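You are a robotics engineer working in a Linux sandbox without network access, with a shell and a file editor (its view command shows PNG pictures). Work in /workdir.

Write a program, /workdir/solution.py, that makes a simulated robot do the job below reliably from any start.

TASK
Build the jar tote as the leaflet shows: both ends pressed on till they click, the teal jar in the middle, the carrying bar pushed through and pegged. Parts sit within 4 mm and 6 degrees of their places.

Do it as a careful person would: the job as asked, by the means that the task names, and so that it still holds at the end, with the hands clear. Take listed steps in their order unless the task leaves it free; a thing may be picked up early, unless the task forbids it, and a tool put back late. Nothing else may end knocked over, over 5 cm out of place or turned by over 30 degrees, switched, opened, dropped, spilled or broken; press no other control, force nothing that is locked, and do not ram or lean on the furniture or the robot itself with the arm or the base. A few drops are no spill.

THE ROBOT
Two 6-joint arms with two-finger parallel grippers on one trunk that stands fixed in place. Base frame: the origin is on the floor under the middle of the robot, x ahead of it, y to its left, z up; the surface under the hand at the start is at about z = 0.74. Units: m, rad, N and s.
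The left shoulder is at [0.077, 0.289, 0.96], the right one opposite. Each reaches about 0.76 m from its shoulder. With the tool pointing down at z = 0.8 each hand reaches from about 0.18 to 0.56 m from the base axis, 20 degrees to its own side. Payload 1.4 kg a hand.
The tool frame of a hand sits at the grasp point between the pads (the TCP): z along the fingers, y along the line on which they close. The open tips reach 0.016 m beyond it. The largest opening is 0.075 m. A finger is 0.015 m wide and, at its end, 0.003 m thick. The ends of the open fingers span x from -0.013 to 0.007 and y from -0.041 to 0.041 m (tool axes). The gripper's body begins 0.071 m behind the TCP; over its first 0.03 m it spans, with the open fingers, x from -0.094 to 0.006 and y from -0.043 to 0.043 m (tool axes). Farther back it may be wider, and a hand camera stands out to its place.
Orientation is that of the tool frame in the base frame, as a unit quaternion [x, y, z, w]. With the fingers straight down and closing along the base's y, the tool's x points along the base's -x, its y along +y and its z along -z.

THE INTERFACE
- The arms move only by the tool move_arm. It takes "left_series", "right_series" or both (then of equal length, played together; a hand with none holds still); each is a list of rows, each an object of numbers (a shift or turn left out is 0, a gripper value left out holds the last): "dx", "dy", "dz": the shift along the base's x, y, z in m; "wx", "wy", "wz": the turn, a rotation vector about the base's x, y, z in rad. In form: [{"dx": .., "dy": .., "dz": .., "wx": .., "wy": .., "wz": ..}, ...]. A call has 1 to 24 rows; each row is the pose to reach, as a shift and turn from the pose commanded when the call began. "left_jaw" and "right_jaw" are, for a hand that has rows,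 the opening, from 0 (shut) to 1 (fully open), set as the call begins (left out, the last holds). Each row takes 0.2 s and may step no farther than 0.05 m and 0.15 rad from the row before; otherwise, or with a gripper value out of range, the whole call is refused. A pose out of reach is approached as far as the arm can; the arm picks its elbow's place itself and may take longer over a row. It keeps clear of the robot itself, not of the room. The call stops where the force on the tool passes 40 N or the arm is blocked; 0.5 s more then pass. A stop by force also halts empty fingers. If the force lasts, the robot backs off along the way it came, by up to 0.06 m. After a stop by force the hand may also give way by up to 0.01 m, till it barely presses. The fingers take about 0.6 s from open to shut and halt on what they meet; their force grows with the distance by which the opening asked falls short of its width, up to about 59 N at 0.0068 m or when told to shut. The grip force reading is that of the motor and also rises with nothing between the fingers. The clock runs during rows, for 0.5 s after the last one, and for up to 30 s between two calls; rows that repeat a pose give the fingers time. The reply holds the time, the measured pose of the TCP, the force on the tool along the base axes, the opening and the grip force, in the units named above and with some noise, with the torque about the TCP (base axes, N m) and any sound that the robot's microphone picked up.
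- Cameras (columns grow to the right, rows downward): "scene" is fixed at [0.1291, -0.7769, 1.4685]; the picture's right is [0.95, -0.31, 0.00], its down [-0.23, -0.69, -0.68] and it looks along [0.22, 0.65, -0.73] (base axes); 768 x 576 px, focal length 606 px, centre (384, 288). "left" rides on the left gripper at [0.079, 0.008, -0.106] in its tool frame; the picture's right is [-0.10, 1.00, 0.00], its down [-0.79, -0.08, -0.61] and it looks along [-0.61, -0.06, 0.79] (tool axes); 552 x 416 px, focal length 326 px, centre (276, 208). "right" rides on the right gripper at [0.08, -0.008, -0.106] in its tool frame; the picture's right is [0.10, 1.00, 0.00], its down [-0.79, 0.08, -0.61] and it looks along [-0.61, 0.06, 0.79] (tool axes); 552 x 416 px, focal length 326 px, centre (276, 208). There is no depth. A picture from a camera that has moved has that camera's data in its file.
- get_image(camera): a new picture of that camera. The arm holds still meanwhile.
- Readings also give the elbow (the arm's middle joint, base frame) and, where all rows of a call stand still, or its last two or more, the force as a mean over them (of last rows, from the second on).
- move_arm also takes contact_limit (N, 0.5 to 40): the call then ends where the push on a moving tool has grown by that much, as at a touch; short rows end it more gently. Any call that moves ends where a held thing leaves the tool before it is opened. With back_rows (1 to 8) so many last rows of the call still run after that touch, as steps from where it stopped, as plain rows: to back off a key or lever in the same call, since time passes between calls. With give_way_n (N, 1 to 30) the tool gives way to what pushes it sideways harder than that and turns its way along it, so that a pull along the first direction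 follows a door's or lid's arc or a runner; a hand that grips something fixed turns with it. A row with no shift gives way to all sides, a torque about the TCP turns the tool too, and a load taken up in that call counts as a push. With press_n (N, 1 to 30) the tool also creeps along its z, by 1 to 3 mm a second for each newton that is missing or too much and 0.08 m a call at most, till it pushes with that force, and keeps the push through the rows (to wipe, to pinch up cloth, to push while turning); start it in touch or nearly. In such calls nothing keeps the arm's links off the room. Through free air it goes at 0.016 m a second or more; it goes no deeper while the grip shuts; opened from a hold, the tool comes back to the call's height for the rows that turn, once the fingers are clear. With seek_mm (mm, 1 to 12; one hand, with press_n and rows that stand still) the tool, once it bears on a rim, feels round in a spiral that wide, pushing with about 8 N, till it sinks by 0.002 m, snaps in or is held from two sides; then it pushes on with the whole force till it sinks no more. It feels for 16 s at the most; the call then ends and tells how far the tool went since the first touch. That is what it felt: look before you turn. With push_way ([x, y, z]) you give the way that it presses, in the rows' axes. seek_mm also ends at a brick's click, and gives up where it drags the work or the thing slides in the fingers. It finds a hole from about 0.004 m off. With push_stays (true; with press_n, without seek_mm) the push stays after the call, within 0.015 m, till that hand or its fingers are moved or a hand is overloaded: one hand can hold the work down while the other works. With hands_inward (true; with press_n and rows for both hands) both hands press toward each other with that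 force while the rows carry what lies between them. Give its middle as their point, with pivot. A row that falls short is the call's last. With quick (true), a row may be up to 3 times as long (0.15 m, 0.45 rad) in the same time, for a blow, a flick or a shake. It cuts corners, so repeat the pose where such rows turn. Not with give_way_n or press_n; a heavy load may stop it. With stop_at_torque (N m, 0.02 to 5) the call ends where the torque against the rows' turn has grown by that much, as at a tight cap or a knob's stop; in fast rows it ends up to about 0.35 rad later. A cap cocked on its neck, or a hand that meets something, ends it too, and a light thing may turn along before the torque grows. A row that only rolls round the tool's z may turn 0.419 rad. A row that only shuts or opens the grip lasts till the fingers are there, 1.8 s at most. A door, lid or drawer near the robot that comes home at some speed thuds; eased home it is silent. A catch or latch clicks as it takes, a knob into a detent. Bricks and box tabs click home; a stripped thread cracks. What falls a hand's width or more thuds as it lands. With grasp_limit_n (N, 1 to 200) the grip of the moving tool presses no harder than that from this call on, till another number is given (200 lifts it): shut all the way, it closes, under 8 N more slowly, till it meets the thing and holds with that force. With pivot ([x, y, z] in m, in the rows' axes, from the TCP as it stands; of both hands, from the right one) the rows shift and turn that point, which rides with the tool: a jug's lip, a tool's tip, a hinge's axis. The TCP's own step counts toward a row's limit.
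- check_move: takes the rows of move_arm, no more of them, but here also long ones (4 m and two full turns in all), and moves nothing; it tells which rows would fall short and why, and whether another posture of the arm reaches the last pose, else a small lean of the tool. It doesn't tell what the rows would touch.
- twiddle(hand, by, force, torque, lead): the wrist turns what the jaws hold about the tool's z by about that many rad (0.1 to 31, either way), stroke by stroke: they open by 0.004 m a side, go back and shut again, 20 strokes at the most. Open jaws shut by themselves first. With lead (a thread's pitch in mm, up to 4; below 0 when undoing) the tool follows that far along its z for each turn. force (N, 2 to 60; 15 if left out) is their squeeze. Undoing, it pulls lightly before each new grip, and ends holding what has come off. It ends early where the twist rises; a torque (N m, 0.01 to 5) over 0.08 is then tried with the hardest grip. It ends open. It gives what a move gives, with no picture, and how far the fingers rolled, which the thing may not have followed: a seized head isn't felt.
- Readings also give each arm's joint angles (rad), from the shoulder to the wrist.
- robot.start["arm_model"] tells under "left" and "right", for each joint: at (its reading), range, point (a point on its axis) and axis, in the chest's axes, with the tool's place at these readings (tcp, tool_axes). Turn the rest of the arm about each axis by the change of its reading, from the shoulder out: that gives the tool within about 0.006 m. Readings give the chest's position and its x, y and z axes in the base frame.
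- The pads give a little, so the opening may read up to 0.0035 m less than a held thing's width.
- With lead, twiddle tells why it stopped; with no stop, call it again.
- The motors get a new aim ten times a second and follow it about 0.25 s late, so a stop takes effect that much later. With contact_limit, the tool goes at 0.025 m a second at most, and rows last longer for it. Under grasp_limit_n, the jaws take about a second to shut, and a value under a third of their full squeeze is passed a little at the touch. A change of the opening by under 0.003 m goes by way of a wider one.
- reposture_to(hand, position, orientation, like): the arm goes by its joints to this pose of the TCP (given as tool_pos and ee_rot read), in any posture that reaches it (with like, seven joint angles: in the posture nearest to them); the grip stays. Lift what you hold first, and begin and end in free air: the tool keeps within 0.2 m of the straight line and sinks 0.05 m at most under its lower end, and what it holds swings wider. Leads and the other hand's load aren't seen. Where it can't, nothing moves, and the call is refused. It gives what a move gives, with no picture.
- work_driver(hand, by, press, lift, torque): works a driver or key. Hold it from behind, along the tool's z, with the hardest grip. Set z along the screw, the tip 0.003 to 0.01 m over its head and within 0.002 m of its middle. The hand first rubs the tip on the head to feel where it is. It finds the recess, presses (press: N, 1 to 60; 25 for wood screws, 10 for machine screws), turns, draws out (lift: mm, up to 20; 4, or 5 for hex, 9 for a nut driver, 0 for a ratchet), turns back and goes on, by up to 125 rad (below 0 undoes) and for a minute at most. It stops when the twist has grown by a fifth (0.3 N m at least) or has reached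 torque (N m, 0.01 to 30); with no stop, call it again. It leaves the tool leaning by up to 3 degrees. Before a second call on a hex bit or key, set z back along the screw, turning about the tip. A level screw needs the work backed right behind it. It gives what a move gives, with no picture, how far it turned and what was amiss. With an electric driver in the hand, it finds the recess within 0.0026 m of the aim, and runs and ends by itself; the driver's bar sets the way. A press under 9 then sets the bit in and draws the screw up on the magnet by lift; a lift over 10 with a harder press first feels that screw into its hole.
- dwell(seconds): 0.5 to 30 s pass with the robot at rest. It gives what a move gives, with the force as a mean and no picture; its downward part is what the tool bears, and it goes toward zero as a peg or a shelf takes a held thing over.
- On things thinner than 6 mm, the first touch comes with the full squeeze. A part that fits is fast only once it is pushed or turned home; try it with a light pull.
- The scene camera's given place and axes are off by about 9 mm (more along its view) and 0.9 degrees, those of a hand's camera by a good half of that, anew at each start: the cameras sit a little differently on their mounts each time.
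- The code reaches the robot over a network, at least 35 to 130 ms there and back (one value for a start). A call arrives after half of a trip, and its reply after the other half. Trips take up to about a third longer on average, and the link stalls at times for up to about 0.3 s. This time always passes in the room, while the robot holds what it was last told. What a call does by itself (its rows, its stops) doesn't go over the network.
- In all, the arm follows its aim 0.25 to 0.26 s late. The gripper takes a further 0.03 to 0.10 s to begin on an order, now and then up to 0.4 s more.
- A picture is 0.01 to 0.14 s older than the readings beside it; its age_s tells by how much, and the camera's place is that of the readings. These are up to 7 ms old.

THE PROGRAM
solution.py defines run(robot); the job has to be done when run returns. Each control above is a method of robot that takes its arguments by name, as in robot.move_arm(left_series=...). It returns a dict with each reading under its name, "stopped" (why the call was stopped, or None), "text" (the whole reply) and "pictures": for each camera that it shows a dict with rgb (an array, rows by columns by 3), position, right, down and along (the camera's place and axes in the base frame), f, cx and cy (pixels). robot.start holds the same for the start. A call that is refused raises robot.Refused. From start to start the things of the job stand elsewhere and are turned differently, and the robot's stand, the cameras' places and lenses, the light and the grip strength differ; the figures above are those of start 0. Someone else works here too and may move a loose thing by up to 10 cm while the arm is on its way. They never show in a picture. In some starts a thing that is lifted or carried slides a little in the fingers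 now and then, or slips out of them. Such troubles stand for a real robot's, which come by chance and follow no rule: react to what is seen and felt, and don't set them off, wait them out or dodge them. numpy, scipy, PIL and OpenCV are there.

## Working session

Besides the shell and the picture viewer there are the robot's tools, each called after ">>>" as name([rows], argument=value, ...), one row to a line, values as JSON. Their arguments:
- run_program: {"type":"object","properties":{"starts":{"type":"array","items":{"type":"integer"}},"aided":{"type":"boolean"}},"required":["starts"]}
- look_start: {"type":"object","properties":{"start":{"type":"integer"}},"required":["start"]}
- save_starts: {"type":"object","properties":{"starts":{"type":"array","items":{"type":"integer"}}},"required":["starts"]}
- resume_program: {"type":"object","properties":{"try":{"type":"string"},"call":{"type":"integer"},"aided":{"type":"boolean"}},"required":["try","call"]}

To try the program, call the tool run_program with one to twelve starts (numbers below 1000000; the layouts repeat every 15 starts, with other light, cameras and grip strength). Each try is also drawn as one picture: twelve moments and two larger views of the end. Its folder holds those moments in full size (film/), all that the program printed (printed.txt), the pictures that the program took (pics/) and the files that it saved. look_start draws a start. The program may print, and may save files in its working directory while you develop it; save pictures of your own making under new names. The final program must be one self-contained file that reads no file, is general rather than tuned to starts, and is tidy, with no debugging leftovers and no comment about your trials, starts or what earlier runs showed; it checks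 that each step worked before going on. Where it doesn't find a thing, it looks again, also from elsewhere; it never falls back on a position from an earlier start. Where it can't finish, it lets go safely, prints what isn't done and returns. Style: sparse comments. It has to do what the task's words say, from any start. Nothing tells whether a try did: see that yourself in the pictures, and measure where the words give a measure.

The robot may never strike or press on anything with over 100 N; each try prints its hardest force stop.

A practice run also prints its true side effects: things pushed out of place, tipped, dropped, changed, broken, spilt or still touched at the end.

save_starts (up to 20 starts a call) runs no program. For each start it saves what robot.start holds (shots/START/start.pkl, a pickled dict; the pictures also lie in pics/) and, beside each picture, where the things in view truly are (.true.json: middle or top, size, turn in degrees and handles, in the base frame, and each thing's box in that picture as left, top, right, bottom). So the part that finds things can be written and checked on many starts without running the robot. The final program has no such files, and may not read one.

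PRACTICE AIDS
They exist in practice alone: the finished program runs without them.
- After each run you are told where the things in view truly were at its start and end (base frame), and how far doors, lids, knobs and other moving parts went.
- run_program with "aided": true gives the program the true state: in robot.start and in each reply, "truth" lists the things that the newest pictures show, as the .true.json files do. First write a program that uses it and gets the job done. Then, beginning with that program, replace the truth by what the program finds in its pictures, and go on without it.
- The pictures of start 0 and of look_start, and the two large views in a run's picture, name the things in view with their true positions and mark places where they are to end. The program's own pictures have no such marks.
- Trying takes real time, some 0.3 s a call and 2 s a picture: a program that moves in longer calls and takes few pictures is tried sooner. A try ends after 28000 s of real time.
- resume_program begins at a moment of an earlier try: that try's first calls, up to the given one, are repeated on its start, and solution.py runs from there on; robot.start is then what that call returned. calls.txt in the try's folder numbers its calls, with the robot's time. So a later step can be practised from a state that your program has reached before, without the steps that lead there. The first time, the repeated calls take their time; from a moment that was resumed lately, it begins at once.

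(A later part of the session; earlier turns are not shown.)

```bash
cd /workdir; cat src/f_world.py; cat dev/t_sl.py
```

```text
# ---------------------------------------------------------------- the room: looking and moving in it

STOCK = {"floor": 1, "stand": 1, "end": 2, "slat": 4, "bar": 1, "block": 1, "teal jar": 1, "jar": 2, "peg": 2}
FAR = 0.04
PLATFORM = Shape().box(-200, 169, -460, 460, 0, 132, BLACK).done(0.1)
POLE = Shape().lathe([(42, 0), (42, 900)], BLACK, -40, 0, 12).done(0.3)
LEAFLET = Shape().loft([[(0, y, 0), (200, y, 275), (300, y, 0)] for y in (-330, 330)], WHITE).done(0.1)
WALL = Shape().box(-500, 1000, 0, 300, 0, 900, WHITE).done(0.3)
CLEAR_SIGHT = unit((-0.32, 0, 1))


def trace(*a):
    pass


def sound(found):
    return found.count >= 10 and found.support > 0.5 and found.support + found.colour > 1.0


def backing(found):
    return (found.support - 0.6) * found.count


def unsure(spread, points, way):
    """The largest standard deviation that a spread of twists gives any of the points; along the way it counts less."""
    levers = (np.eye(3) - 0.7 * np.outer(way, way)) @ np.array([np.c_[np.eye(3), -skew(point)] for point in points])
    return np.sqrt(np.linalg.eigvalsh(levers @ spread @ levers.transpose(0, 2, 1)).max())


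def holes_agree(view, T, blockers):
    """Votes on whether a bar's holes run as the pose T has them; its outline is the same a quarter turn on."""
    votes = 0
    for face, tip in itertools.product((EZ, -EZ, EY, -EY), (-EX, EX)):
        X = carry(T, np.outer(np.r_[108:124:4, 128:137] * MM, tip) + 0.0079 * face)
        pixels = -unit(X[-5]) @ T[:3, :3] @ face * 0.007 * view.f / X[-5, 2]
        if pixels > 3 and view.sees(X, blockers).all():
            shades = view.sample(view.tones, view.project(X))[:, 2]
            holed = abs(shades[4:] - np.median(shades[:4])).max() > 0.6
            votes += 1 if holed == bool(face[2]) else -1
    return votes


class World:
    def __init__(self, robot):
        self.robot, self.belief, self.rng = robot, Belief(), np.random.default_rng(1)
        self.arms = [Arm(robot, hand, self.belief) for hand in HANDS]
        self.scene = Camera("scene", robot.start["pictures"]["scene"])
        self.belief.join(self.scene, doubt((7, 7, 12), 0.8))
        self.things = []
        # Until the table's edges have been seen, the wall and the leaflet count as close by.
        self.wall, self.leaflet = 0.44, (0.6, -0.07)
        self.green = np.zeros(GRID.shape[:2], bool)

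    def other(self, arm):
        return self.arms[arm is self.arms[0]]

    def add(self, kind, place, sigma):
        thing = Thing(kind, SHAPES[kind], place)
        self.belief.join(thing, sigma)
        self.things.append(thing)
        return thing

    def forget(self, thing):
        self.things.remove(thing)
        self.belief.leave(thing)

    def lose(self, thing):
        """A thing is not where it was. One that carries others is kept, but may be anywhere near."""
        if self.riders(thing):
            self.belief.loosen(thing.slot, doubt((40, 40, 0.15), (0.05, 0.05, 12)), keep=0)
            thing.hits = 0
            for each in [thing] + self.riders(thing):
                each.misses = 0
        else:
            self.forget(thing)

    def seat(self, thing, site):
        """A seat holds a part more exactly than pictures show it, except in the ways that it leaves free."""
        usual = doubt(1.5, 1.5)
        share = site.snug ** 2 / (site.snug ** 2 + usual ** 2)
        middle = pose(thing.shape.middle)
        thing.site, thing.place = site, stepped(site.goal @ middle, share * site.offset(thing)) @ inv(middle)
        self.belief.loosen(thing.slot, usual * np.sqrt(share), keep=0)

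    def tow_pegs(self):
        """Pegs go along with the bar that they stand in."""
        for bar, peg in itertools.product(self.all("bar"), self.all("peg")):
            if bar.site and peg.site:
                peg.place[0, 3] = carry(inv(peg.parent.pose()), bar.middle())[0] + peg.site.goal[0, 3]

    def all(self, kind):
        return [thing for thing in self.things if thing.kind == kind]

    def in_tote(self, thing):
        floor, = self.all("floor")
        return (abs(carry(inv(floor.pose()) @ thing.pose(), thing.shape.probes)[:, :2]) < (0.13, 0.055)).all(1).any()

    def riders(self, thing, apart=()):
        """The parts that sit in a thing, and those that sit in them."""
        direct = [part for part in self.things if part.parent is thing and part not in apart]
        return direct + [rider for part in direct for rider in self.riders(part, apart)]

    def robot_parts(self, camera, eye):
        """The solids and balls of the robot as a camera at the pose eye has them."""
        solids, balls, back = [], [], inv(eye)
        for arm in self.arms:
            own = arm is camera.parent
            tool = inv(camera.place) if own else back @ arm.pose()
            solids += [(fingers(round(arm.opening / MM)), tool, MM), (PALM, tool, 2 * MM)]
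            if not own:
                balls.append(arm.balls(arm.joints()[None], arm.opening)[0, :ARM_BALLS + 9])
        balls = np.concatenate(balls)
        return solids, np.c_[carry(back, balls[:, :3]), balls[:, 3]]

    def stage(self, thing, eye, parts, apart=()):
        """A thing with its riders as a camera at the pose eye has it: its shape, its pose and what may hide it."""
        back, members = inv(eye), [thing] + self.riders(thing, apart)
        whole = Cluster([(each.shape, inv(thing.pose()) @ each.pose()) for each in members]) if members[1:] else thing.shape
        solids = parts[0] + [(other.shape, back @ other.pose(), 0.7 * MM) for other in self.things if other not in members]
        centres = np.array([carry(T, shape.middle) for shape, T, _ in solids + [(whole, back @ thing.pose(), 0)]])
        radii = np.array([shape.radius for shape, _, _ in solids] + [whole.radius + 0.02])
        cones = np.arcsin(np.minimum(radii / norm(centres), 1)) + np.pi * (radii > norm(centres))
        angles = np.arccos(np.clip(unit(centres) @ unit(centres[-1]), -1, 1))
        near = (angles < cones + cones[-1]) & (norm(centres) - radii < norm(centres[-1]) + radii[-1])
        return whole, back @ thing.pose(), ([solid for solid, keep in zip(solids, near) if keep], parts[1])

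    def picture(self, camera):
        picture = self.robot.get_image(camera=camera.name)["pictures"][camera.name]
        if camera.parent is not None:
            camera.parent.note(camera_pose(picture) @ inv(camera.given))
        view, eye = View(picture, camera.table), camera.pose()
        loads = [(arm.held.shape, inv(eye) @ arm.held.pose(), 0) for arm in self.arms if arm.held and arm is not camera.parent]
        view.covered = view.silhouette(*self.robot_parts(camera, eye)) * (1 - view.silhouette(loads, margin=14))
        return view

    def slack(self, thing):
        """How far a thing may have gone unnoticed, along its parent's axes; one column a way."""
        if thing.parent is None:
            ways = doubt((8, 8, 5 * thing.askew), (5 * thing.askew, 5 * thing.askew, 6))
        elif thing.parent in self.arms:
            ways = doubt((5, 0.3, 5), (0.5, 6, 0.5))
        elif thing.kind == "end":
            return np.array([[0.0855, 0, 0, 0, 1, 0]]).T * 3 * DEG
        elif thing.site is not None and thing.site.name == "bar":
            ways = doubt(0.5, 0.2)
        else:
            ways = doubt(3, 3)
        lengthwise = {"slat": 0.015, "bar": 0.025}.get(thing.kind, 0) * (1 if thing.site is None else 0.25)
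        return np.c_[np.diag(ways), np.r_[lengthwise * thing.place[:3, 0], 0, 0, 0]]

    def shifts(self, thing, found):
        """Moves, in its own frame, that a search may overlook: a bar's along its edges, and a swing in the fingers."""
        if thing.kind == "bar" and thing.site and sound(found):
            return [pose(x * MM * EX) for x in sorted(range(-20, 21, 4), key=abs)]
        if thing.parent in self.arms and not sound(found):
            return [inv(thing.place) @ turned(thing.place, a * DEG * EY, PAD) for a in sorted(range(-30, 31, 2), key=abs)]
        return []

    def vagueness(self, thing, camera, point=None):
        """How unsure it is, across the line of sight, where a camera has a point that goes with a thing."""
        X = carry(inv(camera.pose()), thing.middle() if point is None else point)
        across = skew(unit(X)) @ np.c_[np.eye(3), -skew(X)]
        return np.sqrt(np.trace(across @ self.belief.spread(thing, camera) @ across.T))

    def sight(self, view, camera, thing, focus):
        """Looks for one thing where it is expected. None if it is out of sight, else whether it is there."""
        eye = camera.pose()
        shape, expected, blockers = self.stage(thing, eye, self.robot_parts(camera, eye), focus)
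        spread = self.belief.spread(thing, camera)
        if self.vagueness(thing, camera) > 0.008:
            if STOCK[thing.kind] > 1 and self.vagueness(self.all("floor")[0], camera, thing.middle()) > 0.008:
                return None
            found = max((view.find(shape, expected, spread, blockers, self.rng) for _ in range(3)),
                        key=lambda found: found.support * (found.count > 20))
            share = found.count / view.whole(shape, found.pose)
            if found.support < 0.7 or (share < 0.4 and not (thing in focus and found.support > 0.85 and found.count > 50)):
                return None if share < 0.6 else False
        else:
            found = view.find(shape, expected, spread, blockers, self.rng)
        if found.count < 14:
            return None
        plain = found.count > min(100, 0.3 * view.whole(shape, found.pose))
        if plain and (thing in focus or found.support < 0.7):
            own = thing.parent is not None and thing.parent is camera.parent
            least = 0.8 if thing.parent in self.arms and not own else 0.68
            for scale in (1,) if sound(found) else (1, 1, 2, 3) if own else (1, 1, 1):
                slack = scale * adjoint(inv(eye)) @ thing.sway() @ self.slack(thing)
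                wide = view.find(shape, expected, spread + slack @ slack.T, blockers, self.rng)
                gain = backing(wide._replace(count=min(wide.count, found.count))) - backing(found)
                if sound(wide) and wide.support > least and gain > max(7, 0.06 * found.count) and wide.count > 0.6 * found.count:
                    trace('   wide', thing.kind, '%.2f %d -> %.2f %d' % (found.support, found.count, wide.support, wide.count), gap(found.pose, wide.pose))
                    self.belief.loosen(thing.slot, scale * self.slack(thing))
                    found = wide
                    break
        if plain and self.shifts(thing, found):
            found = self.sweep(view, camera, thing, found if sound(found) else Sighting(expected), spread, blockers) or found
        thing.score = found[3:]
        if not sound(found):
            return False if plain else None
        self.belief.loosen(thing.slot, self.slack(thing)[:, :6] / 120)
        self.accept(thing, camera, found)
        thing.clearest = max(thing.clearest, found.support)
        if thing.kind == "bar" and thing.site is None:
            thing.holes = np.clip(thing.holes + holes_agree(view, found.pose, blockers), -4, 4)
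        return True

    def sweep(self, view, camera, thing, found, spread, blockers):
        """Tries a thing at each of its shifts, and puts it at one that fits clearly better."""
        moves, lost = self.shifts(thing, found), not sound(found)
        slack = adjoint(inv(camera.pose())) @ thing.sway() @ self.slack(thing) * (1 if lost else 0.5)
        fits = [view.align(thing.shape, start, start, spread + slack @ slack.T, blockers, lost) for start in found.pose @ moves]
        best, move = max(zip(fits, moves), key=lambda pair: backing(pair[0]))
        if sound(best) and best.support > 0.75 and backing(best) > 5 + max(backing(found), 0 if lost else backing(fits[0])):
            trace('   swept', thing.kind, '%.2f %d -> %.2f %d' % (found.support, found.count, best.support, best.count), unscrew(move))
            thing.place = thing.place @ move
            self.belief.loosen(thing.slot, self.slack(thing))
            return best
        return None

    def accept(self, thing, camera, found):
        """Learns from a sighting, allowing for the shape itself being a little unsure."""
        frame = adjoint(found.pose @ pose(thing.shape.middle))
        sigma = 0.12 * MM * np.r_[np.ones(3), np.ones(3) / thing.shape.radius]
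        share = np.linalg.inv(np.eye(6) + found.information @ (frame * sigma ** 2) @ frame.T)
        self.belief.learn(thing, camera, found.pose, share @ found.information, share @ found.pull)

    def check(self, view, camera, things, focus=()):
        """Corrects the belief by a picture, the things that show most first; returns those that it confirms."""
        eye, seen, sizes = camera.pose(), [], {}
        parts = self.robot_parts(camera, eye)
        for thing in things:
            riding = thing.parent in self.things and thing not in focus
            if not riding and view.frames(carry(inv(eye) @ thing.pose(), thing.shape.probes)).sum() + len(self.riders(thing)) > 0:
                sizes[thing] = len(view.outline(*self.stage(thing, eye, parts, focus), 8).points)
        queue = sorted(filter(sizes.get, sizes), key=sizes.get, reverse=True)
        vague = {thing for thing in queue if self.vagueness(thing, camera) > 0.008}
        while queue:
            self.tow_pegs()
            thing = queue.pop(0)
            there = self.sight(view, camera, thing, focus)
            if there:
                thing.hits, thing.misses = thing.hits + 1, 0
                seen.append(thing)
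            elif thing in vague and queue:
                # It gets a second turn once the others have told how the camera stands.
                vague.remove(thing)
                queue.append(thing)
            elif there is not None:
                thing.misses += 1
        return seen

    def look(self, camera, *focus):
        near = [thing for thing in self.things if any(
            norm(thing.middle() - other.middle()) < 0.1 + thing.shape.radius for other in focus)]
        return self.check(self.picture(camera), camera, near, focus)

    def see_fingers(self, arm, view):
        """The fingers in their own camera's picture tell how it sits on the hand."""
        shape = fingers(round(arm.opening / MM))
        spread = self.belief.spread(arm, arm.camera)
        found = view.find(shape, inv(arm.camera.place), spread, ([], np.zeros((0, 4))), self.rng)
        if found.support > 0.6:
            self.belief.learn(arm, arm.camera, found.pose, found.information / 2, found.pull / 2)

    def aimed(self, arm, eyes, targets, rolls):
        """Tool poses that put a hand's camera at the eyes, with the targets clear of the fingers."""
        sight = unit(targets - eyes)
        side = unit(np.cross(EZ, sight))
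        side = side * np.cos(rolls)[:, None] + np.cross(sight, side) * np.sin(rolls)[:, None]
        T = np.tile(np.eye(4), (len(eyes), 1, 1))
        T[:, :3, :3] = np.dstack([np.cross(side, sight), side, sight]) @ np.array([np.cross(EY, CLEAR_SIGHT), EY, CLEAR_SIGHT])
        T[:, :3, 3] = eyes - T[:, :3, :3] @ arm.camera.place[:3, 3]
        return T

    def bare(self, points):
        """Whether points lie over the part of the table that has been seen to be free of strange things."""
        columns, rows = np.moveaxis(np.round((points - GRID[0, 0]) / 0.01).astype(int)[..., :2], -1, 0)
        inner = cv2.erode(cv2.dilate(self.green.astype(np.uint8), np.ones((3, 3))), np.ones((7, 7)), borderValue=0)
        return inner[np.clip(rows, 0, len(inner) - 1), np.clip(columns, 0, inner.shape[1] - 1)] > 0

    def intruding(self, balls):
        """How far balls dip toward the rest of the table, where anything may lie."""
        strange = ~self.bare(balls[..., :3]) & (balls[..., 0] > 0.27)
        return (np.maximum(TABLE + 0.07 - balls[..., 2] + balls[..., 3], 0) * strange).max(-1)

    def spare(self, points, radius, skip, moved=None):
        """The distance from each ball to the things and the furniture."""
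        solids = [(thing.shape, (moved or {}).get(thing, thing.pose())) for thing in self.things if thing not in skip]
        solids += [(PLATFORM, pose(TABLE * EZ)), (POLE, pose(TABLE * EZ)), (WALL, pose((0, self.wall, TABLE))),
                   (LEAFLET, pose((*self.leaflet, TABLE)))]
        room = np.full(len(points), FAR)
        for shape, T in solids:
            near = np.nonzero(points[:, 2] - radius < carry(T, shape.corners)[:, 2].max() + FAR)[0]
            local = carry(inv(T), points[near])
            box = norm(np.maximum(np.maximum(shape.low - local, local - shape.high), 0))
            close = box - radius[near] < room[near]
            if close.any():
                near, box = near[close], box[close]
                apart = shape.apart(local[close])
                room[near] = np.minimum(room[near], np.where(box > 0, np.maximum(apart, box), apart) - radius[near])
        return room

    def clearance(self, arm, q, opening, skip=(), load=None, lofty=False, moved=None):
        """The least distance from an arm and its load to all else, for each row of joint angles."""
        balls = arm.balls(q, opening)
        balls[:, :ARM_BALLS, 3] += 0.008
        hand, upper = balls[:, ARM_BALLS:ARM_BALLS + 28, None], balls[:, None, :4]
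        limits = [2 * (norm(hand[..., :3] - upper[..., :3]) - hand[..., 3] - upper[..., 3] - 0.004).min((1, 2))]
        limits += [norm((q - posture) * LEVERS) - 0.02 for posture in arm.shunned]
        if load is not None:
            tools = arm.tool(q) @ load.place
            probes = load.shape.probes @ tools[:, :3, :3].transpose(0, 2, 1) + tools[:, None, :3, 3]
            limits.append((norm(probes[:, :, None] - balls[:, None, :12, :3]) - balls[:, None, :12, 3]).min((1, 2)) + 0.01)
            balls = np.concatenate([balls, np.dstack([probes, np.zeros(probes.shape[:2])])], 1)
        points, radius = balls[..., :3].reshape(-1, 3), balls[..., 3].ravel()
        height = points[:, 2] - radius - TABLE
        room = np.minimum(0.28 * height if lofty else height + 0.003, self.spare(points, radius, [arm.held, *skip], moved))
        other = self.other(arm)
        theirs = other.balls((moved or {}).get(other, other.joints())[None], other.opening)[0]
        for group in np.split(theirs, [6, 12, ARM_BALLS + 5]):
            centre = group[:, :3].mean(0)
            near = np.nonzero(norm(points - centre) - radius < (norm(group[:, :3] - centre) + group[:, 3]).max() + FAR)[0]
            apart = (cdist(points[near], group[:, :3]) - group[:, 3]).min(1)
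            room[near] = np.minimum(room[near], apart - radius[near] - 0.012)
        return np.min([room.reshape(len(q), -1).min(1)] + limits, 0)

    def stations(self, arm, ends):
        """Joint angles to travel by: raised and drawn-back copies of the ends, and poses all over the table."""
        base, poses = arm.chain.points[0], []
        for T in arm.tool(ends):
            inward = unit((base - T[:3, 3]) * (1, 1, 0))
            poses += [shifted(T, up * EZ + back * inward) for up in (0.03, 0.055, 0.08, 0.13, 0.2) for back in (0, 0.04, 0.1)]
            poses += [shifted(T, -back * T[:3, 2]) for back in (0.04, 0.1)]
            poses += [stepped(T, self.rng.normal(size=6) * doubt(40, 12) + np.r_[0.07 * EZ, 0, 0, 0]) for _ in range(12)]
        for _ in range(90):
            turn, out, high, lean, spin = self.rng.uniform((-1.3, 0.2, 0.93, 0, -2), (1.3, 0.45, 1.15, 1.1, 2))
            R = rot(EZ * turn) @ rot(-EY * lean) @ rot(EZ * spin) @ arm.chain.home[:3, :3]
            poses.append(pose((base[0] + out * np.cos(turn), base[1] + out * np.sin(turn), high), R))
        for T in arm.tool(np.linspace(*ends, 42)[1:-1]):
            poses.append(shifted(T, self.rng.uniform((-0.1, -0.1, 0), (0.06, 0.1, 0.12))))
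        q = arm.solve(np.array(poses))
        q = np.r_[q, ends[0] + np.array([[1, 0, 0, 0, 0, 0], [0, 0, 0, 0, 0, 1], [1, 0, 0, 0, 0, 1]]) * (ends[1] - ends[0])]
        return q[arm.room(q) > 0.04]

    def exposure(self, arm, q):
        """The cost of holding a load high up, or near the table's edge, at each row of joint angles."""
        if arm.held is None:
            return np.zeros(len(q))
        places = arm.tool(q) @ arm.held.place
        points = arm.held.shape.probes @ places[:, :3, :3].transpose(0, 2, 1) + places[:, None, :3, 3]
        return 3 * np.maximum(points[..., 2].min(1) - TABLE - 0.1, 0) + 2 * np.maximum(0.33 - points[..., 0].mean(1), 0)

    def route(self, arm, goal, opening):
        """Joint angles to pass on the way to the goal; the margin asked for grows away from both ends."""
        ends = np.array([arm.joints(), goal])

        def spare(q):
            return self.clearance(arm, q, opening, load=arm.held, lofty=True)

        def clear(q, margin):
            allowed = (least + 5 * margin * cdist(q * LEVERS, ends * LEVERS)).min(1)
            return spare(q) >= np.minimum(margin, allowed)

        def snag(a, b, margin):
            q = np.linspace(a, b, int(norm((b - a) * LEVERS) / 0.012) + 3)[1:-1]
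            for some in np.split(q[np.argsort(np.arange(len(q)) % 4, kind="stable")], [(len(q) + 3) // 4]):
                tight = some[~clear(some, margin)] if len(some) else some
                if len(tight):
                    return tight[len(tight) // 2]
            return None

        least = np.minimum(spare(ends), 0.02) - 0.0025
        if snag(*ends, 0.025) is None:
            return ends
        for margin, care in ((0.025, 1), (0.025, 0.3), (0.016, 0.3), (0.016, 0), (0.009, 0), (0.009, 0)):
            nodes = self.stations(arm, ends)
            nodes = np.r_[ends, nodes[clear(nodes, margin)]]
            lengths, known = cdist(nodes * LEVERS, nodes * LEVERS), set()
            cost = lengths + 0.06 + care * np.maximum.outer(*2 * [self.exposure(arm, nodes)]) * (0.5 + 3 * lengths)
            for _ in range(150):
                before = dijkstra(cost, indices=1, return_predecessors=True)[1]
                if before[0] < 0:
                    break
                way = [0]
                while way[-1] != 1:
                    way.append(before[way[-1]])
                for a, b in zip(way, way[1:]):
                    tight = None if (a, b) in known else snag(nodes[a], nodes[b], margin)
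                    if tight is not None:
                        # Other legs that pass close by are likely to be blocked as well.
                        far = norm((nodes - tight) * LEVERS)
                        foot = (far[:, None] ** 2 - far ** 2 + lengths ** 2) / (2 * lengths + 1e-9)
                        past = far[:, None] ** 2 - foot ** 2 + (foot - np.clip(foot, 0, lengths)) ** 2
                        cost += 0.15 * np.exp(-past / 0.035 ** 2) * (cost > 0)
                        cost[a, b] = cost[b, a] = 0
                        break
                    known.add((a, b))
                else:
                    return nodes[way]
        return None

    def go(self, arm, goal, jaw=None, ask=True):
        """Takes an arm through free air to the joint angles; the other one is asked to make way if it must."""
        if arm.room(goal) < 0:
            raise Trouble(f"out of the {arm.hand} arm's reach")
        opening = arm.opening if jaw is None else jaw
        way = self.route(arm, goal, opening)
        if way is None and ask:
            self.park(self.other(arm), ask=False)
            way = self.route(arm, goal, opening)
        if way is None:
            raise Trouble(f"no way for the {arm.hand} arm")
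        arm.follow(way, jaw)

    def park(self, arm, ask=True):
        if abs(arm.joints() - arm.rest).max() > 0.1 and not (arm.held and arm.held.site):
            self.go(arm, arm.rest, ask=ask)

    def telling(self, camera, eye, thing, apart):
        """The information on a thing's twist about the base origin that a picture from eye would give."""
        parts, lens = self.robot_parts(camera, eye), camera.lens
        shape, T, blockers = self.stage(thing, eye, parts, apart)
        outline = lens.outline(shape, T, blockers)
        if outline.rim.sum() < 20:
            return np.zeros((6, 6))
        # A dark rim does not show against dark things behind it.
        dark = [(other.shape, inv(eye) @ other.pose(), 0) for other in self.all("floor") + self.all("bar") if other is not thing]
        shows = (outline.paint != DARK) | ~outline.rim
        beyond = 3 * (carry(T, outline.points) + np.pad(outline.normal, ((0, 0), (0, 1))) * MM)
        shows[~shows] = lens.sees(beyond[~shows], (parts[0] + dark, parts[1]))
        back = adjoint(inv(eye))
        return back.T @ lens.evidence(outline, T, shows)[0] @ back * shows.mean()

    def watch(self, watcher, thing, base, points, way, sweep, nearest=0.1, spoilt=()):
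        """Takes a free hand's camera to where it best tells how a thing lies to a base.

        It stays clear of the sweep of the other arm and its load, and of the sides where views were spoilt, as by glare.
        """
        arm, rng, count = self.other(watcher), self.rng, 3000
        turn, rise, far, roll = rng.uniform((-np.pi, 0.1, 0.11, -2.5), (np.pi, 1.2, 0.33, 2.5), (count, 4)).T
        targets = rng.dirichlet(np.ones(len(points)), count) @ points
        eyes = targets + far[:, None] * np.c_[np.cos(turn) * np.cos(rise), np.sin(turn) * np.cos(rise), np.sin(rise)]
        q = watcher.solve(self.aimed(watcher, eyes, targets + rng.normal(size=(count, 3)) * 0.12 * far[:, None], roll))
        alike = unit(eyes - targets) @ unit(np.reshape(spoilt, (-1, 3)) - points.mean(0)).T > np.cos(25 * DEG)
        q = q[(watcher.room(q) > 0.08) & (cdist(eyes, points).min(1) > nearest) & ~alike.any(1)][:400]
        for joints in sweep:
            moved = {arm: joints, arm.held: arm.held and arm.tool(joints) @ arm.held.place}
            if len(q):
                q = q[self.clearance(watcher, q, watcher.opening, lofty=True, moved=moved) > 0.018]
        H = self.belief.sway(thing) - self.belief.sway(base)
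        around = adjoint(pose(points.mean(0)))
        spread = H @ self.belief.P @ H.T + (around * doubt(0.6, 0.2) ** 2) @ around.T
        loose = np.linalg.inv((around * doubt(3, 0.5) ** 2) @ around.T)
        scores = []
        for T in watcher.tool(q[:50]):
            held, fixed = (self.telling(watcher.camera, T @ watcher.camera.place, each, [thing]) for each in (thing, base))
            between = held @ np.linalg.solve(held + fixed + loose, fixed + loose)
            scores.append(unsure(np.linalg.solve(np.eye(6) + spread @ between, spread), points, way))
        trace('watch', len(q), np.sort(scores)[:4] / MM)
        for best in np.argsort(scores)[:3]:
            route = self.route(watcher, q[best], watcher.opening)
            if route is not None:
                watcher.follow(route)
                return watcher.camera
        return None

    def examine(self, watcher, thing, *others):
        """Looks at a thing, and at others that show, from where it is best seen."""
        floor, = self.all("floor")
        points = carry(thing.pose(), thing.shape.probes[:2])
        self.watch(watcher, thing, floor, points, 0 * EZ, [self.other(watcher).joints()], 0.17)
        return thing in self.look(watcher.camera, thing, floor, *others)
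import sys
from harness import *
core.trace=lambda *a:None
def looks(run):
    f=open('/workdir/runs/%s/looks.pkl'%run,'rb')
    while True:
        try: yield pickle.load(f)
        except EOFError: return
for run,ck,n in (('052_start301',36,40),('052_start301',36,44),('051_start301',35,39),('052_start301',78,96)):
    L=[l for l in looks(run) if l['n']==n][0]; out=[]
    for seed in range(8):
        J=load(run,ck); w=J.world; w.rng=np.random.default_rng(seed); arm=w.arms[L['cam']=='right']; t=arm.held
        w.things=[t]; p0=t.place.copy()
        pic=dict(rgb=cv2.imdecode(L['jpg'],1),f=L['f'],cx=L['cx'],cy=L['cy'])
        v=View(pic,arm.camera.table); t0=time.time()
        r=w.sight(v,arm.camera,t,[t]); g=gap(pose(PAD),t.place@inv(p0)@pose(PAD))/U6
        print(run,n,r,'%.2f'%t.score[0],g.round(1),'%.1fs'%(time.time()-t0))
```

```bash
cd /workdir; cat src/i_skill.py src/j_job.py
```

```text
# ---------------------------------------------------------------- taking and fitting

class Fitter:
    def __init__(self, world):
        self.world = world

    def glide(self, arm, goal, pace=0.012, **options):
        arm.drive(arm.straight(arm.pose(), goal, pace), **options)

    def settle(self, arm, goal, within=0.001):
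        for _ in range(3):
            if norm(gap(arm.pose(), goal)[:3]) > within:
                self.glide(arm, goal)

    def rise(self, arm):
        """Takes a hand straight up as far as there is room, since what it has lost may stand right under it."""
        q = arm.solve(np.array([shifted(arm.pose(), up * EZ) for up in np.linspace(0, 0.08, 9)]))
        spare = self.world.clearance(arm, np.nan_to_num(q), arm.opening)
        free = np.logical_and.accumulate((arm.room(q) > 0.03) & (spare > min(spare[0], 0.01) - MM))
        if free[1]:
            self.glide(arm, arm.tool(q[free][-1]))

    def confirm(self, arm, thing):
        """Whether a hand's camera shows a thing where it is believed to be; None if it is hidden."""
        before, misses = carry(inv(arm.pose()), thing.middle()), thing.misses
        seen = self.world.look(arm.camera, thing)
        trace('confirm', (carry(inv(arm.pose()), thing.middle()) - before) / MM)
        if thing.misses > misses:
            thing.misses += 2
            return False
        # The tote stands in for a part that lies hidden in it.
        marks = {thing, *self.world.all("floor")} if thing.parent is None and self.world.in_tote(thing) else {thing}
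        return None if marks.isdisjoint(seen) else norm(carry(inv(arm.pose()), thing.middle()) - before) < 0.01

    def clasp(self, arm, thing, grasp):
        world = self.world

        def tool(back=0.0, above=0.0):
            return shifted(thing.pose() @ grasp.take @ pose(-back * EZ), above * EZ)

        if world.other(arm).held is not thing:
            world.park(world.other(arm))
        world.go(arm, arm.solve(tool(BACK, ABOVE)), jaw=grasp.opening)
        hover, looks = arm.pose(), [self.confirm(arm, thing)]
        if False not in looks:
            self.glide(arm, tool(BACK))
            looks.append(self.confirm(arm, thing))
        if False in looks or not any(looks):
            self.glide(arm, hover)
            thing.misses += 2 * (looks == [None, None])
            raise Trouble(f"the {thing.kind} is not where it was")
        self.glide(arm, tool(), 0.006)
        self.settle(arm, tool(), 0.0015)
        trace('at grasp', gap(tool(), arm.pose()))
        arm.grip(0)
        trace('width', arm.opening)
        if abs(arm.opening + 0.001 - grasp.width) > 0.004:
            arm.grip(grasp.opening)
            self.glide(arm, tool(BACK))
            self.glide(arm, hover)
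            raise Trouble(f"the fingers missed the {thing.kind}")

    def pick(self, arm, thing, grasp):
        lift = 0.045 if thing.parent is None else 0.07
        self.clasp(arm, thing, grasp)
        self.seize(arm, thing, grasp)
        if thing.site is None:
            self.glide(arm, shifted(arm.pose(), lift * EZ), 0.008, free=False)
        self.world.look(arm.camera, thing)

    def seize(self, arm, thing, grasp):
        """The fingers have shut on a thing, which centres and squares it between them."""
        belief = self.world.belief
        belief.attach(thing, arm)
        arm.held = thing
        expected = inv(grasp.hold)
        if grasp.tip:
            thing.place = expected
        frame = np.linalg.solve(thing.sway(), adjoint(arm.pose() @ pose(PAD)))
        belief.loosen(thing.slot, frame * doubt((0.5, 3, 4 if grasp.tip else 0.5), (4, 0.7, 4)))
        there = adjoint(pose(-PAD))
        information = there.T @ np.diag(np.array([0, 1, 0, 1, 0, 1]) / doubt(0.25, 0.5) ** 2) @ there
        belief.learn(thing, arm, expected, information)

    def way_off(self, arm):
        """The shift by which open fingers leave a thing; a stretched arm also draws them in."""
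        T = arm.pose()
        inward = unit((arm.chain.points[0] - T[:3, 3]) * (1, 1, 0))
        inward -= T[:3, 1] * (T[:3, 1] @ inward)
        shifts = [share * (ABOVE * way_out(T) + back * inward) for share in (1, 0.5, 0) for back in (0, 0.015, 0.03)]
        return shifts[np.minimum(arm.room(arm.solve(np.array([shifted(T, shift) for shift in shifts]))), 0).argmax()]

    def release(self, arm, base):
        """Lets go, opening as wide as there is room for on the way off."""
        world, thing = self.world, arm.held
        path = arm.solve(np.array([shifted(arm.pose(), shift) for shift in np.linspace(0, self.way_off(arm), 8)]))
        room = world.clearance(arm, np.nan_to_num(path), arm.opening + 0.016, [thing]).min()
        arm.grip(arm.opening + np.clip(2 * room + 0.012, 0.007, 0.016))
        arm.held = None
        world.belief.attach(thing, base)
        world.belief.loosen(thing.slot, doubt(1, 1))

    def leave(self, arm):
        self.glide(arm, shifted(arm.pose(), self.way_off(arm)), 0.006)

    def regrasp(self, arm, sites):
        """Lays the thing in a hand down, or passes it to the other, so that it can then go to one of the sites."""
        world, thing, hold = self.world, arm.held, inv(arm.held.place)
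        cost, *meeting = passing(world, arm, thing, hold, arm.opening, *onward(world, world.other(arm), thing, sites))
        for tilt in (0, 0.2, 0.4, 0.8):
            places, costs = stopovers(world, thing, sites, tilt)
            costs = costs[:, None] + laying(world, arm, thing, hold, arm.opening, places)
            trace('regrasp', tilt, cost, costs.min(initial=np.inf), len(places))
            if sites and cost < costs.min(initial=np.inf):
                return self.hand_over(arm, *meeting)
            if np.isfinite(costs).any():
                best, turn = np.unravel_index(costs.argmin(), costs.shape)
                return self.set_down(arm, places[best] @ ALIKE[thing.kind][turn])
        raise Trouble(f"no free spot for the {thing.kind}")

    def hand_over(self, giver, q, grasp, turn):
        world, thing, taker = self.world, giver.held, self.world.other(giver)
        world.park(taker)
        world.go(giver, q)
        world.look(giver.camera, thing)
        thing.place = thing.place @ turn
        self.clasp(taker, thing, grasp)
        giver.grip(giver.opening + 0.016)
        giver.held = None
        self.seize(taker, thing, grasp)
        self.glide(giver, giver.pose() @ pose(-(BACK + ABOVE) * EZ), 0.008)
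        world.park(giver)
        world.look(taker.camera, thing)

    def set_down(self, arm, place):
        world, thing = self.world, arm.held
        world.park(world.other(arm))
        world.go(arm, arm.solve(shifted(place, ABOVE * EZ) @ inv(thing.place)))
        world.look(arm.camera, thing)
        self.glide(arm, place @ inv(thing.place), 0.006, free=False)
        self.release(arm, None)
        world.belief.loosen(thing.slot, world.slack(thing) / 3)
        self.leave(arm)
        world.look(arm.camera, thing)


class Insertion:
    """Takes the thing in a hand to its site and into it."""

    def __init__(self, fitter, arm, site, arrived=False):
        self.fitter, self.world, self.arm, self.site, self.thing = fitter, fitter.world, arm, site, arm.held
        if self.thing.site is None and not arrived:
            turn = inv(ALIKE[site.kind][placing(self.world, arm, site).argmin()])
        else:
            turn = straightening(site.kind, inv(site.pose()) @ self.thing.pose())
        self.thing.place = self.thing.place @ turn
        self.planned, self.watcher, self.spoilt = inv(self.thing.place), None, []
        self.seen, self.blind, self.floor = set(), True, site.floor
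        self.gates = self.world.all("end") if site.kind == "bar" else []

    def tool(self, step):
        """Where the tool must be for the thing to be at a step of its way in."""
        spin = yaw_of((self.planned @ self.thing.place)[:3, 0]) if self.thing.kind in ROUND else 0
        return self.site.pose() @ step @ flat(0, 0, 0, spin) @ inv(self.thing.place)

    def aside(self):
        return norm(np.cross(self.site.miss(self.thing, self.site.ready), self.site.way)).max()

    def lag(self, step):
        return (self.site.miss(self.thing, step) @ self.site.way).max()

    def doubt(self):
        base = self.site.base
        keys = carry(inv(base.pose()) @ self.thing.pose(), self.site.keys)
        return unsure(self.world.belief.spread(self.thing, base), keys, self.site.place[:3, :3] @ self.site.way)

    def rocked(self):
        """How far, at its hole, an end leans at the most."""
        return max((0.146 * abs(end.place[0, 2]) for end in self.gates), default=0)

    def tell(self, word, step):
        trace('  ', word, (self.site.miss(self.thing, step) / MM).round(1).tolist(), 'tilt', (rotvec((inv(self.site.pose() @ step) @ self.thing.pose())[:3, :3]) / DEG).round(1),
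              'sd %.2f' % (self.doubt() / MM), [round(e.place[0, 2] * 146, 1) for e in self.gates] or '', 'F', np.round(self.arm.reply[self.arm.hand + '_force'], 1))

    def look(self, camera=None):
        """Where the watching hand misses the thing, the holding one looks too, and takes over if it sees the site."""
        camera, marks = camera or self.watcher or self.arm.camera, {self.site.base, *self.gates}
        seen = self.world.look(camera, self.thing, *marks)
        if camera is self.watcher and self.thing not in seen:
            self.spoilt = self.spoilt[-2:] + [camera.pose()[:3, 3]]
        if self.thing.misses and self.arm.held and camera is self.watcher:
            own = self.world.look(self.arm.camera, self.thing, *marks)
            self.watcher = camera if marks.isdisjoint(own) else None
            seen += own
        self.seen.update(seen)
        self.blind = marks.isdisjoint(seen)

    def run(self):
        arm, site = self.arm, self.site
        self.world.park(self.world.other(arm))
        if self.thing.site is None:
            self.world.go(arm, arm.solve(self.tool(site.hover)))
        self.look(arm.camera)
        self.tell('hover', site.hover)
        if self.thing.misses or site.base.misses:
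            self.post_watcher(0)
        self.check()
        trail = arm.trail.copy()
        try:
            self.fit()
        except Trouble:
            # What the arm has learnt while it touched something does not hold in free air.
            arm.trail = trail
            self.back_off()
            raise
        self.let_go()

    def fit(self):
        arm, site, glide = self.arm, self.site, self.fitter.glide
        glide(arm, self.tool(site.backed(0.009)))
        for attempt in range(6):
            self.look()
            self.post_watcher(attempt)
            self.tell('high', site.backed(0.009))
            self.line_up()
            if self.goes_in():
                return
            glide(arm, self.tool(site.backed(0.009)), 0.004, free=False)
            self.unsettle()
            self.look(arm.camera)
        raise Trouble(f"the {site.name} does not go in")

    def back_off(self):
        """Draws a loose part straight back till it is clear of the tote."""
        arm, site = self.arm, self.site
        self.unsettle()
        back = np.clip(-self.lag(site.hover), 0.012, norm(gap(site.hover, site.stages[-1][-1])[:3]))
        goal = shifted(arm.pose(), site.pose()[:3, :3] @ site.way * back)
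        for _ in range(3):
            if self.thing.site is None and arm.opening > 0.004:
                with suppress(Trouble):
                    return self.fitter.glide(arm, goal, 0.004, free=False)

    def check(self):
        for thing in (self.thing, self.site.base, self.floor):
            if thing.misses > 1:
                raise Trouble(f"the {thing.kind} is not where it was")
        if self.site.kind == "peg" and abs((inv(self.floor.pose()) @ self.site.pose())[0, 3]) < 0.1275:
            raise Trouble("the bar's hole lies under the end")

    def sighted(self):
        return self.thing in self.seen and not self.blind

    def post_watcher(self, failures):
        """While it is unsure how the thing lies to its site, the other hand looks from new sides."""
        world, site = self.world, self.site
        afresh = failures % 2 or (site.kind == "peg" and not self.watcher)
        for views in range(3):
            unseen = self.thing.misses or site.base.misses or not self.sighted()
            if unseen or self.doubt() > 0.85 * site.play * (1 + views / 5) or (afresh and not views):
                home = self.tool(site.stages[-1][-1])
                sweep = self.arm.solve(np.array([self.tool(site.hover), home, shifted(home, ABOVE * way_out(home))]))
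                keys, way = carry(site.pose() @ site.ready, site.keys), site.pose()[:3, :3] @ site.way
                camera = world.watch(world.other(self.arm), self.thing, site.base, keys, way, sweep, spoilt=self.spoilt)
                self.watcher = camera or self.watcher
                self.look()
                self.tell('view', site.backed(0.009))
        self.check()
        if not self.sighted():
            raise Trouble(f"the {site.name} cannot be seen going in")

    def line_up(self):
        arm, site = self.arm, self.site
        for stroke in range(6):
            if stroke:
                self.fitter.glide(arm, self.tool(site.backed(0.005)), 0.004)
            self.fitter.glide(arm, self.tool(site.ready), 0.003)
            self.tell('near', site.ready)
            if self.lag(site.ready) > 0.007:
                raise Trouble(f"something is in the {site.name}'s way")
            if self.aside() < site.play * (1 + stroke / 4):
                self.look()
                self.tell('seen', site.ready)
                if self.aside() < site.play * (1 + stroke / 4):
                    return

    def enter(self):
        """Feeds the thing in, stage by stage; False if it is held up on the way."""
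        arm, site, last = self.arm, self.site, self.site.ready
        arm.heard = ""
        for number, stage in enumerate(site.stages):
            steps = [last] + [shifted(step, site.draw() * (number > 0)) for step in stage]
            path = [arm.straight(self.tool(a), self.tool(b), max(0.002, norm(gap(a, b)[:3]) / 10))
                    for a, b in zip(steps, steps[1:])]
            arm.drive(np.concatenate(path), free=False)
            last = steps[-1]
            self.tell('in', last)
            if site.kind == "end":
                return self.press()
            self.unsettle(gap(steps[0], last)[:3])
            if site.kind == "peg":
                site.base.place, last = site.base.place @ pose(last[0, 3] * EX), shifted(last, -last[0, 3] * EX)
            self.look()
            self.tell('seen', last)
            lost = site.base.misses or self.thing.misses or (self.gates and self.blind)
            if (np.inf if lost else self.lag(last)) > site.lags[number] or self.rocked() > 0.0045:
                return False
        return True

    def goes_in(self):
        try:
            return self.enter()
        except Trouble:
            if self.arm.opening < 0.004:
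                raise
            return self.site.kind == "end" and "snap" in self.arm.heard

    def press(self):
        goal = self.tool(np.eye(4))
        point, last = carry(goal, PAD), 0
        for force in (4, 8, 12, 16):
            pushes = np.outer(np.linspace(last, force, 4)[1:], np.r_[-EZ, np.cross(point, -EZ)])
            self.arm.drive(np.repeat(self.arm.solve(goal)[None], 3, 0), pushes, free=False)
            self.tell('press %d' % force, np.eye(4))
            last = force
            if "snap" in self.arm.heard:
                return True
        return False

    def unsettle(self, stroke=np.zeros(3)):
        """A touch may have shifted the floor, mostly along the stroke, and the bar that lies loose in it."""
        along = self.site.pose()[:3, :3] @ stroke * (1, 1, 0)
        along = np.r_[unit(along) * min(0.4 * norm(along), 0.004), 0, 0, 0]
        self.world.belief.loosen(self.floor.slot, np.c_[np.diag(doubt((1, 1, 0), (0, 0, 0.4))), along])
        for end in self.gates:
            self.world.belief.loosen(end.slot, self.world.slack(end) / 4)
        if self.site.base is not self.floor:
            self.world.belief.loosen(self.site.base.slot, doubt((1.5, 0.4, 0.2), (0.5, 0.05, 0.1)))

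    def let_go(self):
        """Leaves the part in its seat, and sees that it stays there."""
        world, arm, thing = self.world, self.arm, self.thing
        with suppress(Trouble):
            self.fitter.glide(arm, arm.pose(), free=False)
        self.fitter.release(arm, self.floor)
        with suppress(Trouble):
            self.fitter.leave(arm)
        world.seat(thing, self.site)
        self.unsettle()
        self.seen.clear()
        for camera in filter(None, (arm.camera, self.watcher)):
            self.look(camera)
        for watcher in (arm, world.other(arm)):
            if thing.misses:
                world.seat(thing, self.site)
            if thing.misses or thing not in self.seen or not (thing.kind == "bar" or self.site.holds(thing, 2.5 * MM)):
                self.seen.add(world.examine(watcher, thing, *self.gates) and thing)
        for bar in world.all("bar") if self.site.name in ("bar", "peg") else ():
            world.belief.loosen(bar.slot, world.slack(bar) / 2)
            world.examine(arm, bar, thing, *world.all("end"))
            trace('bar at', bar.place[:3, 3] / MM, bar.misses)
        trace('left', self.site.offset(thing), thing.misses, thing in self.seen)
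        if thing.misses > 1:
            world.forget(thing)
            raise Trouble(f"the {thing.kind} did not stay in its place")
        if thing.kind != "bar" and not self.site.holds(thing):
            thing.site = None
            raise Trouble(f"the {thing.kind} does not sit well")
# ---------------------------------------------------------------- the job

class Job:
    def __init__(self, robot):
        self.world = World(robot)
        self.scout, self.fitter = Scout(self.world), Fitter(self.world)
        self.setbacks = self.tries_held = self.known = 0
        self.nearest, self.missing, self.prepared = self.world.arms[1], [], False

    def steps(self):
        """The leaflet's steps from where the bar has got to; of the sites in one step any may come first."""
        world = self.world
        floor, = world.all("floor")
        left = np.sign(floor.place[1, 0])
        steps = [[end_site(floor, side)] for side in (-left, left)]
        steps += [[slat_site(floor, side, level) for side in (-1, 1)] for level in (0, 1)]
        steps += [[jar_site(floor, side)] for side in (left, 0, -left)]
        bar, = [bar for bar in world.all("bar") if bar.site] or [None]
        pegs = [peg for peg in world.all("peg") if peg.site]
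        if bar is None:
            return steps + [[bar_site(floor, turn, 0) for turn in (0, np.pi)]]
        if bar.site.name != "bar":
            return steps + [[bar_site(floor, yaw_of(bar.site.place[:3, 0]), 1)]]
        if bar.parent is not floor or not bar.site.holds(bar):
            return steps + [[bar_site(floor, np.pi * any(peg.place[0, 3] > 0 for peg in pegs), 2)]]
        return steps + [[peg_site(bar, side)] for side in (left, -left)]

    def open_steps(self):
        goals = np.array([part.site.goal[:3, 3] for part in self.world.things if part.site and part.kind != "bar"] + [EZ])
        steps = [[site for site in step if norm(goals - site.goal[:3, 3]).min() > MM] for step in self.steps()]
        return [step for step in steps if step]

    def ease(self):
        """After setbacks the fingers may come nearer to other things."""
        return np.clip(self.setbacks - 1, 0, 5) * MM

    def options(self, site, things):
        """The cheapest way for each hand to bring each of the things to a site; setbacks vary the choice."""
        world, grasps, found = self.world, GRASPS[site.kind], []
        own = np.array([grasp.cost for grasp in grasps]) + world.rng.uniform(0, self.setbacks, len(grasps))
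        for arm in world.arms:
            put = leaving(world, arm, site, np.array([grasp.hold for grasp in grasps]),
                          np.array([grasp.width for grasp in grasps]), things if len(things) == 1 else ())
            for thing in things:
                if thing.site:
                    thing.place = thing.place @ straightening(site.kind, inv(site.pose()) @ thing.pose())
                costs = own[:, None] + taking(world, arm, thing, thing.pose(), grasps, ease=self.ease())
                costs += put if thing.site else put.min(1, keepdims=True)
                best, turn = np.unravel_index(costs.argmin(), costs.shape)
                found.append((costs.min(), arm, thing, grasps[best], ALIKE[site.kind][turn]))
        return found

    def detours(self, sites, thing):
        """Ways to take a thing so that it can be laid down in a better place, or passed to the other hand."""
        world, grasps, found = self.world, GRASPS[thing.kind], []
        places, rests = stopovers(world, thing, sites)
        places, rests = places[np.argsort(rests)[:25]], np.sort(rests)[:25]
        for arm in world.arms:
            costs = taking(world, arm, thing, thing.pose(), grasps, ease=self.ease()) + [[grasp.cost / 2] for grasp in grasps]
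            costs += world.rng.uniform(0, 0.5 + self.setbacks, (len(grasps), 1))
            others, own = onward(world, world.other(arm), thing, sites)
            able = np.argsort(costs.min(1))[:min(np.isfinite(costs.min(1)).sum(), 40)]
            meetings = [costs[i].min() + (own[:, None] + crowding(thing, grasps[i].hold, grasps[i].width, others)).min()
                        for i in able]
            for i, rank in zip(able, np.argsort(np.argsort(meetings))):
                hold, width = grasps[i].hold, grasps[i].width
                cost = (rests[:, None] + laying(world, arm, thing, hold, width, places)).min(initial=30)
                if rank < 4:
                    cost = min(cost, passing(world, arm, thing, hold, width, others, own)[0])
                found.append((costs[i].min() + cost + 3, arm, thing, grasps[i], ALIKE[thing.kind][costs[i].argmin()]))
        return found

    def astray(self, thing):
        """Whether a part lies askew, or in the tote."""
        level = abs(thing.pose()[2, :3]).max() > 0.998 and lowest(thing.shape, thing.pose()) < TABLE + 0.01
        return self.world.in_tote(thing) or not level

    def fetch(self, sites):
        """Takes a part for one of the sites in hand, first of all one that is astray."""
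        kind = sites[0].kind
        things = [thing for thing in self.world.all(kind) if thing.site is None or kind == "bar"]
        if not things:
            self.scout.search(self.world.arms[1], 3)
            raise Trouble(f"no {kind} was in sight")
        things = list(filter(self.astray, things)) or things
        for site, thing in itertools.product(sites, things):
            if thing.site is None and site.holds(thing, 3 * MM):
                return self.adopt(site, thing)
        plans = [plan for site in sites for plan in self.options(site, things)]
        if min(plan[0] for plan in plans) > 9 and not things[0].site:
            plans += [plan for thing in things for plan in self.detours(sites, thing)]
        self.fitter.pick(*self.choose(plans, things))

    def choose(self, plans, things):
        cost, arm, thing, grasp, turn = min(plans, key=lambda plan: plan[0])
        trace('plan', thing.kind, cost, arm.hand, carry(grasp.hold, PAD) / MM, grasp.hold[:3, 2], 'tip', grasp.tip)
        if np.isinf(cost):
            self.scout.verify(things[self.setbacks % len(things)])
            raise Trouble(f"no hand can take the {thing.kind}")
        thing.place = thing.place @ turn
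        self.tries_held = 0
        return arm, thing, grasp

    def adopt(self, site, thing):
        """A part that fell into its seat stays there, as a pull might lift the floor. An end is still pressed home."""
        trace('adopt', site.name, site.offset(thing))
        if thing.kind != "end":
            self.world.belief.attach(thing, site.floor)
            return self.world.seat(thing, site)
        arm, thing, grasp = self.choose(self.options(site, [thing]), [thing])
        self.fitter.clasp(arm, thing, grasp)
        self.fitter.seize(arm, thing, grasp)
        insertion = Insertion(self.fitter, arm, site, arrived=True)
        with suppress(Trouble):
            insertion.press()
        insertion.let_go()

    def fill(self, sites):
        arm, = [arm for arm in self.world.arms if arm.held] or [None]
        if arm is None:
            return self.fetch(sites)
        loose = arm.held.site is None
        self.tries_held += 1
        if loose and (self.tries_held > 4 or arm.held.kind != sites[0].kind):
            return self.fitter.regrasp(arm, [])
        costs = [placing(self.world, arm, site).min() for site in sites]
        if loose and (self.tries_held > 3 or np.isinf(min(costs))):
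            return self.fitter.regrasp(arm, sites)
        Insertion(self.fitter, arm, sites[np.argmin(costs)]).run()
        self.setbacks = 0

    def check_seats(self, thing):
        """Looks for a lost part in the empty seats for its sort near where it was last."""
        for site in sum(self.open_steps(), []) if self.scout.anchored() else ():
            if site.kind.split()[-1] == thing.kind.split()[-1] and norm((site.pose()[:3, 3] - thing.middle())[:2]) < 0.075:
                for lodging in site.lodgings:
                    if thing.kind in self.scout.lacking():
                        self.scout.probe(thing.kind, site.base, site.place @ lodging)

    def take_stock(self):
        """Looks for what has left a hand or its place."""
        world = self.world
        lost = [thing for thing in world.things if thing.parent is None and thing.misses > 1]
        lost = lost or [thing for thing in world.things if thing.parent in world.things and thing.misses > 3]
        emptied = [arm for arm in world.arms if arm.held and arm.opening < 0.004]
        for arm in emptied:
            thing, arm.held = arm.held, None
            world.belief.attach(thing, thing.site and thing.site.base)
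            world.belief.loosen(thing.slot, world.slack(thing))
            lost += [] if thing.site else [thing]
        for thing in lost:
            trace('lost', thing.kind, thing.middle())
            self.nearest = world.arms[int(thing.middle()[1] < 0)]
            world.lose(thing)
        self.known, self.missing = max(self.known, len(world.things) + len(lost)), self.missing + lost
        for arm in emptied:
            self.fitter.rise(arm)
        while self.missing:
            self.check_seats(self.missing.pop())
        if len(world.things) < self.known or not self.scout.anchored():
            self.scout.search(self.nearest, 3)
        self.known = len(world.things)
        for bar in world.all("bar"):
            trace('holes', bar.holes, bar.pose()[2, :3])
            if bar.holes < 0 and bar.site is None:
                bar.place, bar.holes = bar.place @ pose(R=rot(EX * np.pi / 2)), -bar.holes
        if not self.scout.anchored():
            raise Trouble("the floor is not in sight")

    def inspect(self):
        """Looks the finished tote over from both sides."""
        world = self.world
        for arm in world.arms:
            world.park(world.other(arm))
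            world.examine(arm, *world.all("bar"), *world.all("end"), *world.all("peg"))
        trace('final', *[part.site.offset(part) for part in world.things if part.site])

    def advance(self):
        """Does the next thing that is to be done; True once nothing is left."""
        if not self.prepared:
            self.prepare()
        self.take_stock()
        steps = self.open_steps()
        if steps:
            self.fill(steps[0])
            return False
        self.inspect()
        return not self.open_steps()

    def prepare(self):
        for arm in self.world.arms:
            self.world.see_fingers(arm, View(self.world.robot.start["pictures"][arm.hand], arm.camera.table))
        self.scout.survey()
        self.scout.verify_new()
        if self.scout.lacking():
            self.scout.search(self.world.arms[1], 2)
            self.scout.bounds()
        self.prepared = True

    def work(self):
        """Goes on till the tote is built or setbacks pile up, and then takes both hands clear."""
        for _ in range(90):
            try:
                if self.advance():
                    break
            except Exception as trouble:
                print(f"Setback: {trouble}.")
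                self.setbacks += 1
                if self.setbacks > 8:
                    break
        for arm in 2 * self.world.arms:
            try:
                self.withdraw(arm)
            except Exception as trouble:
                print(f"Setback: {trouble}.")

    def withdraw(self, arm):
        if arm.held and arm.held.site:
            insertion = Insertion(self.fitter, arm, arm.held.site)
            self.fitter.glide(arm, insertion.tool(np.eye(4)), 0.005, free=False)
            insertion.let_go()
        elif arm.held:
            self.fitter.regrasp(arm, [])
        self.world.park(arm)

    def undone(self):
        if not self.world.all("floor"):
            return ["floor"]
        names = [site.name for step in self.open_steps() for site in step[:2 if step[0].kind == "slat" else 1]]
        names += ["peg"] * 2 * any("bar" in name for name in names)
        return names + [part.site.name for part in self.world.things
                        if part.site and part.kind != "bar" and not part.site.holds(part, 4 * MM)]
```

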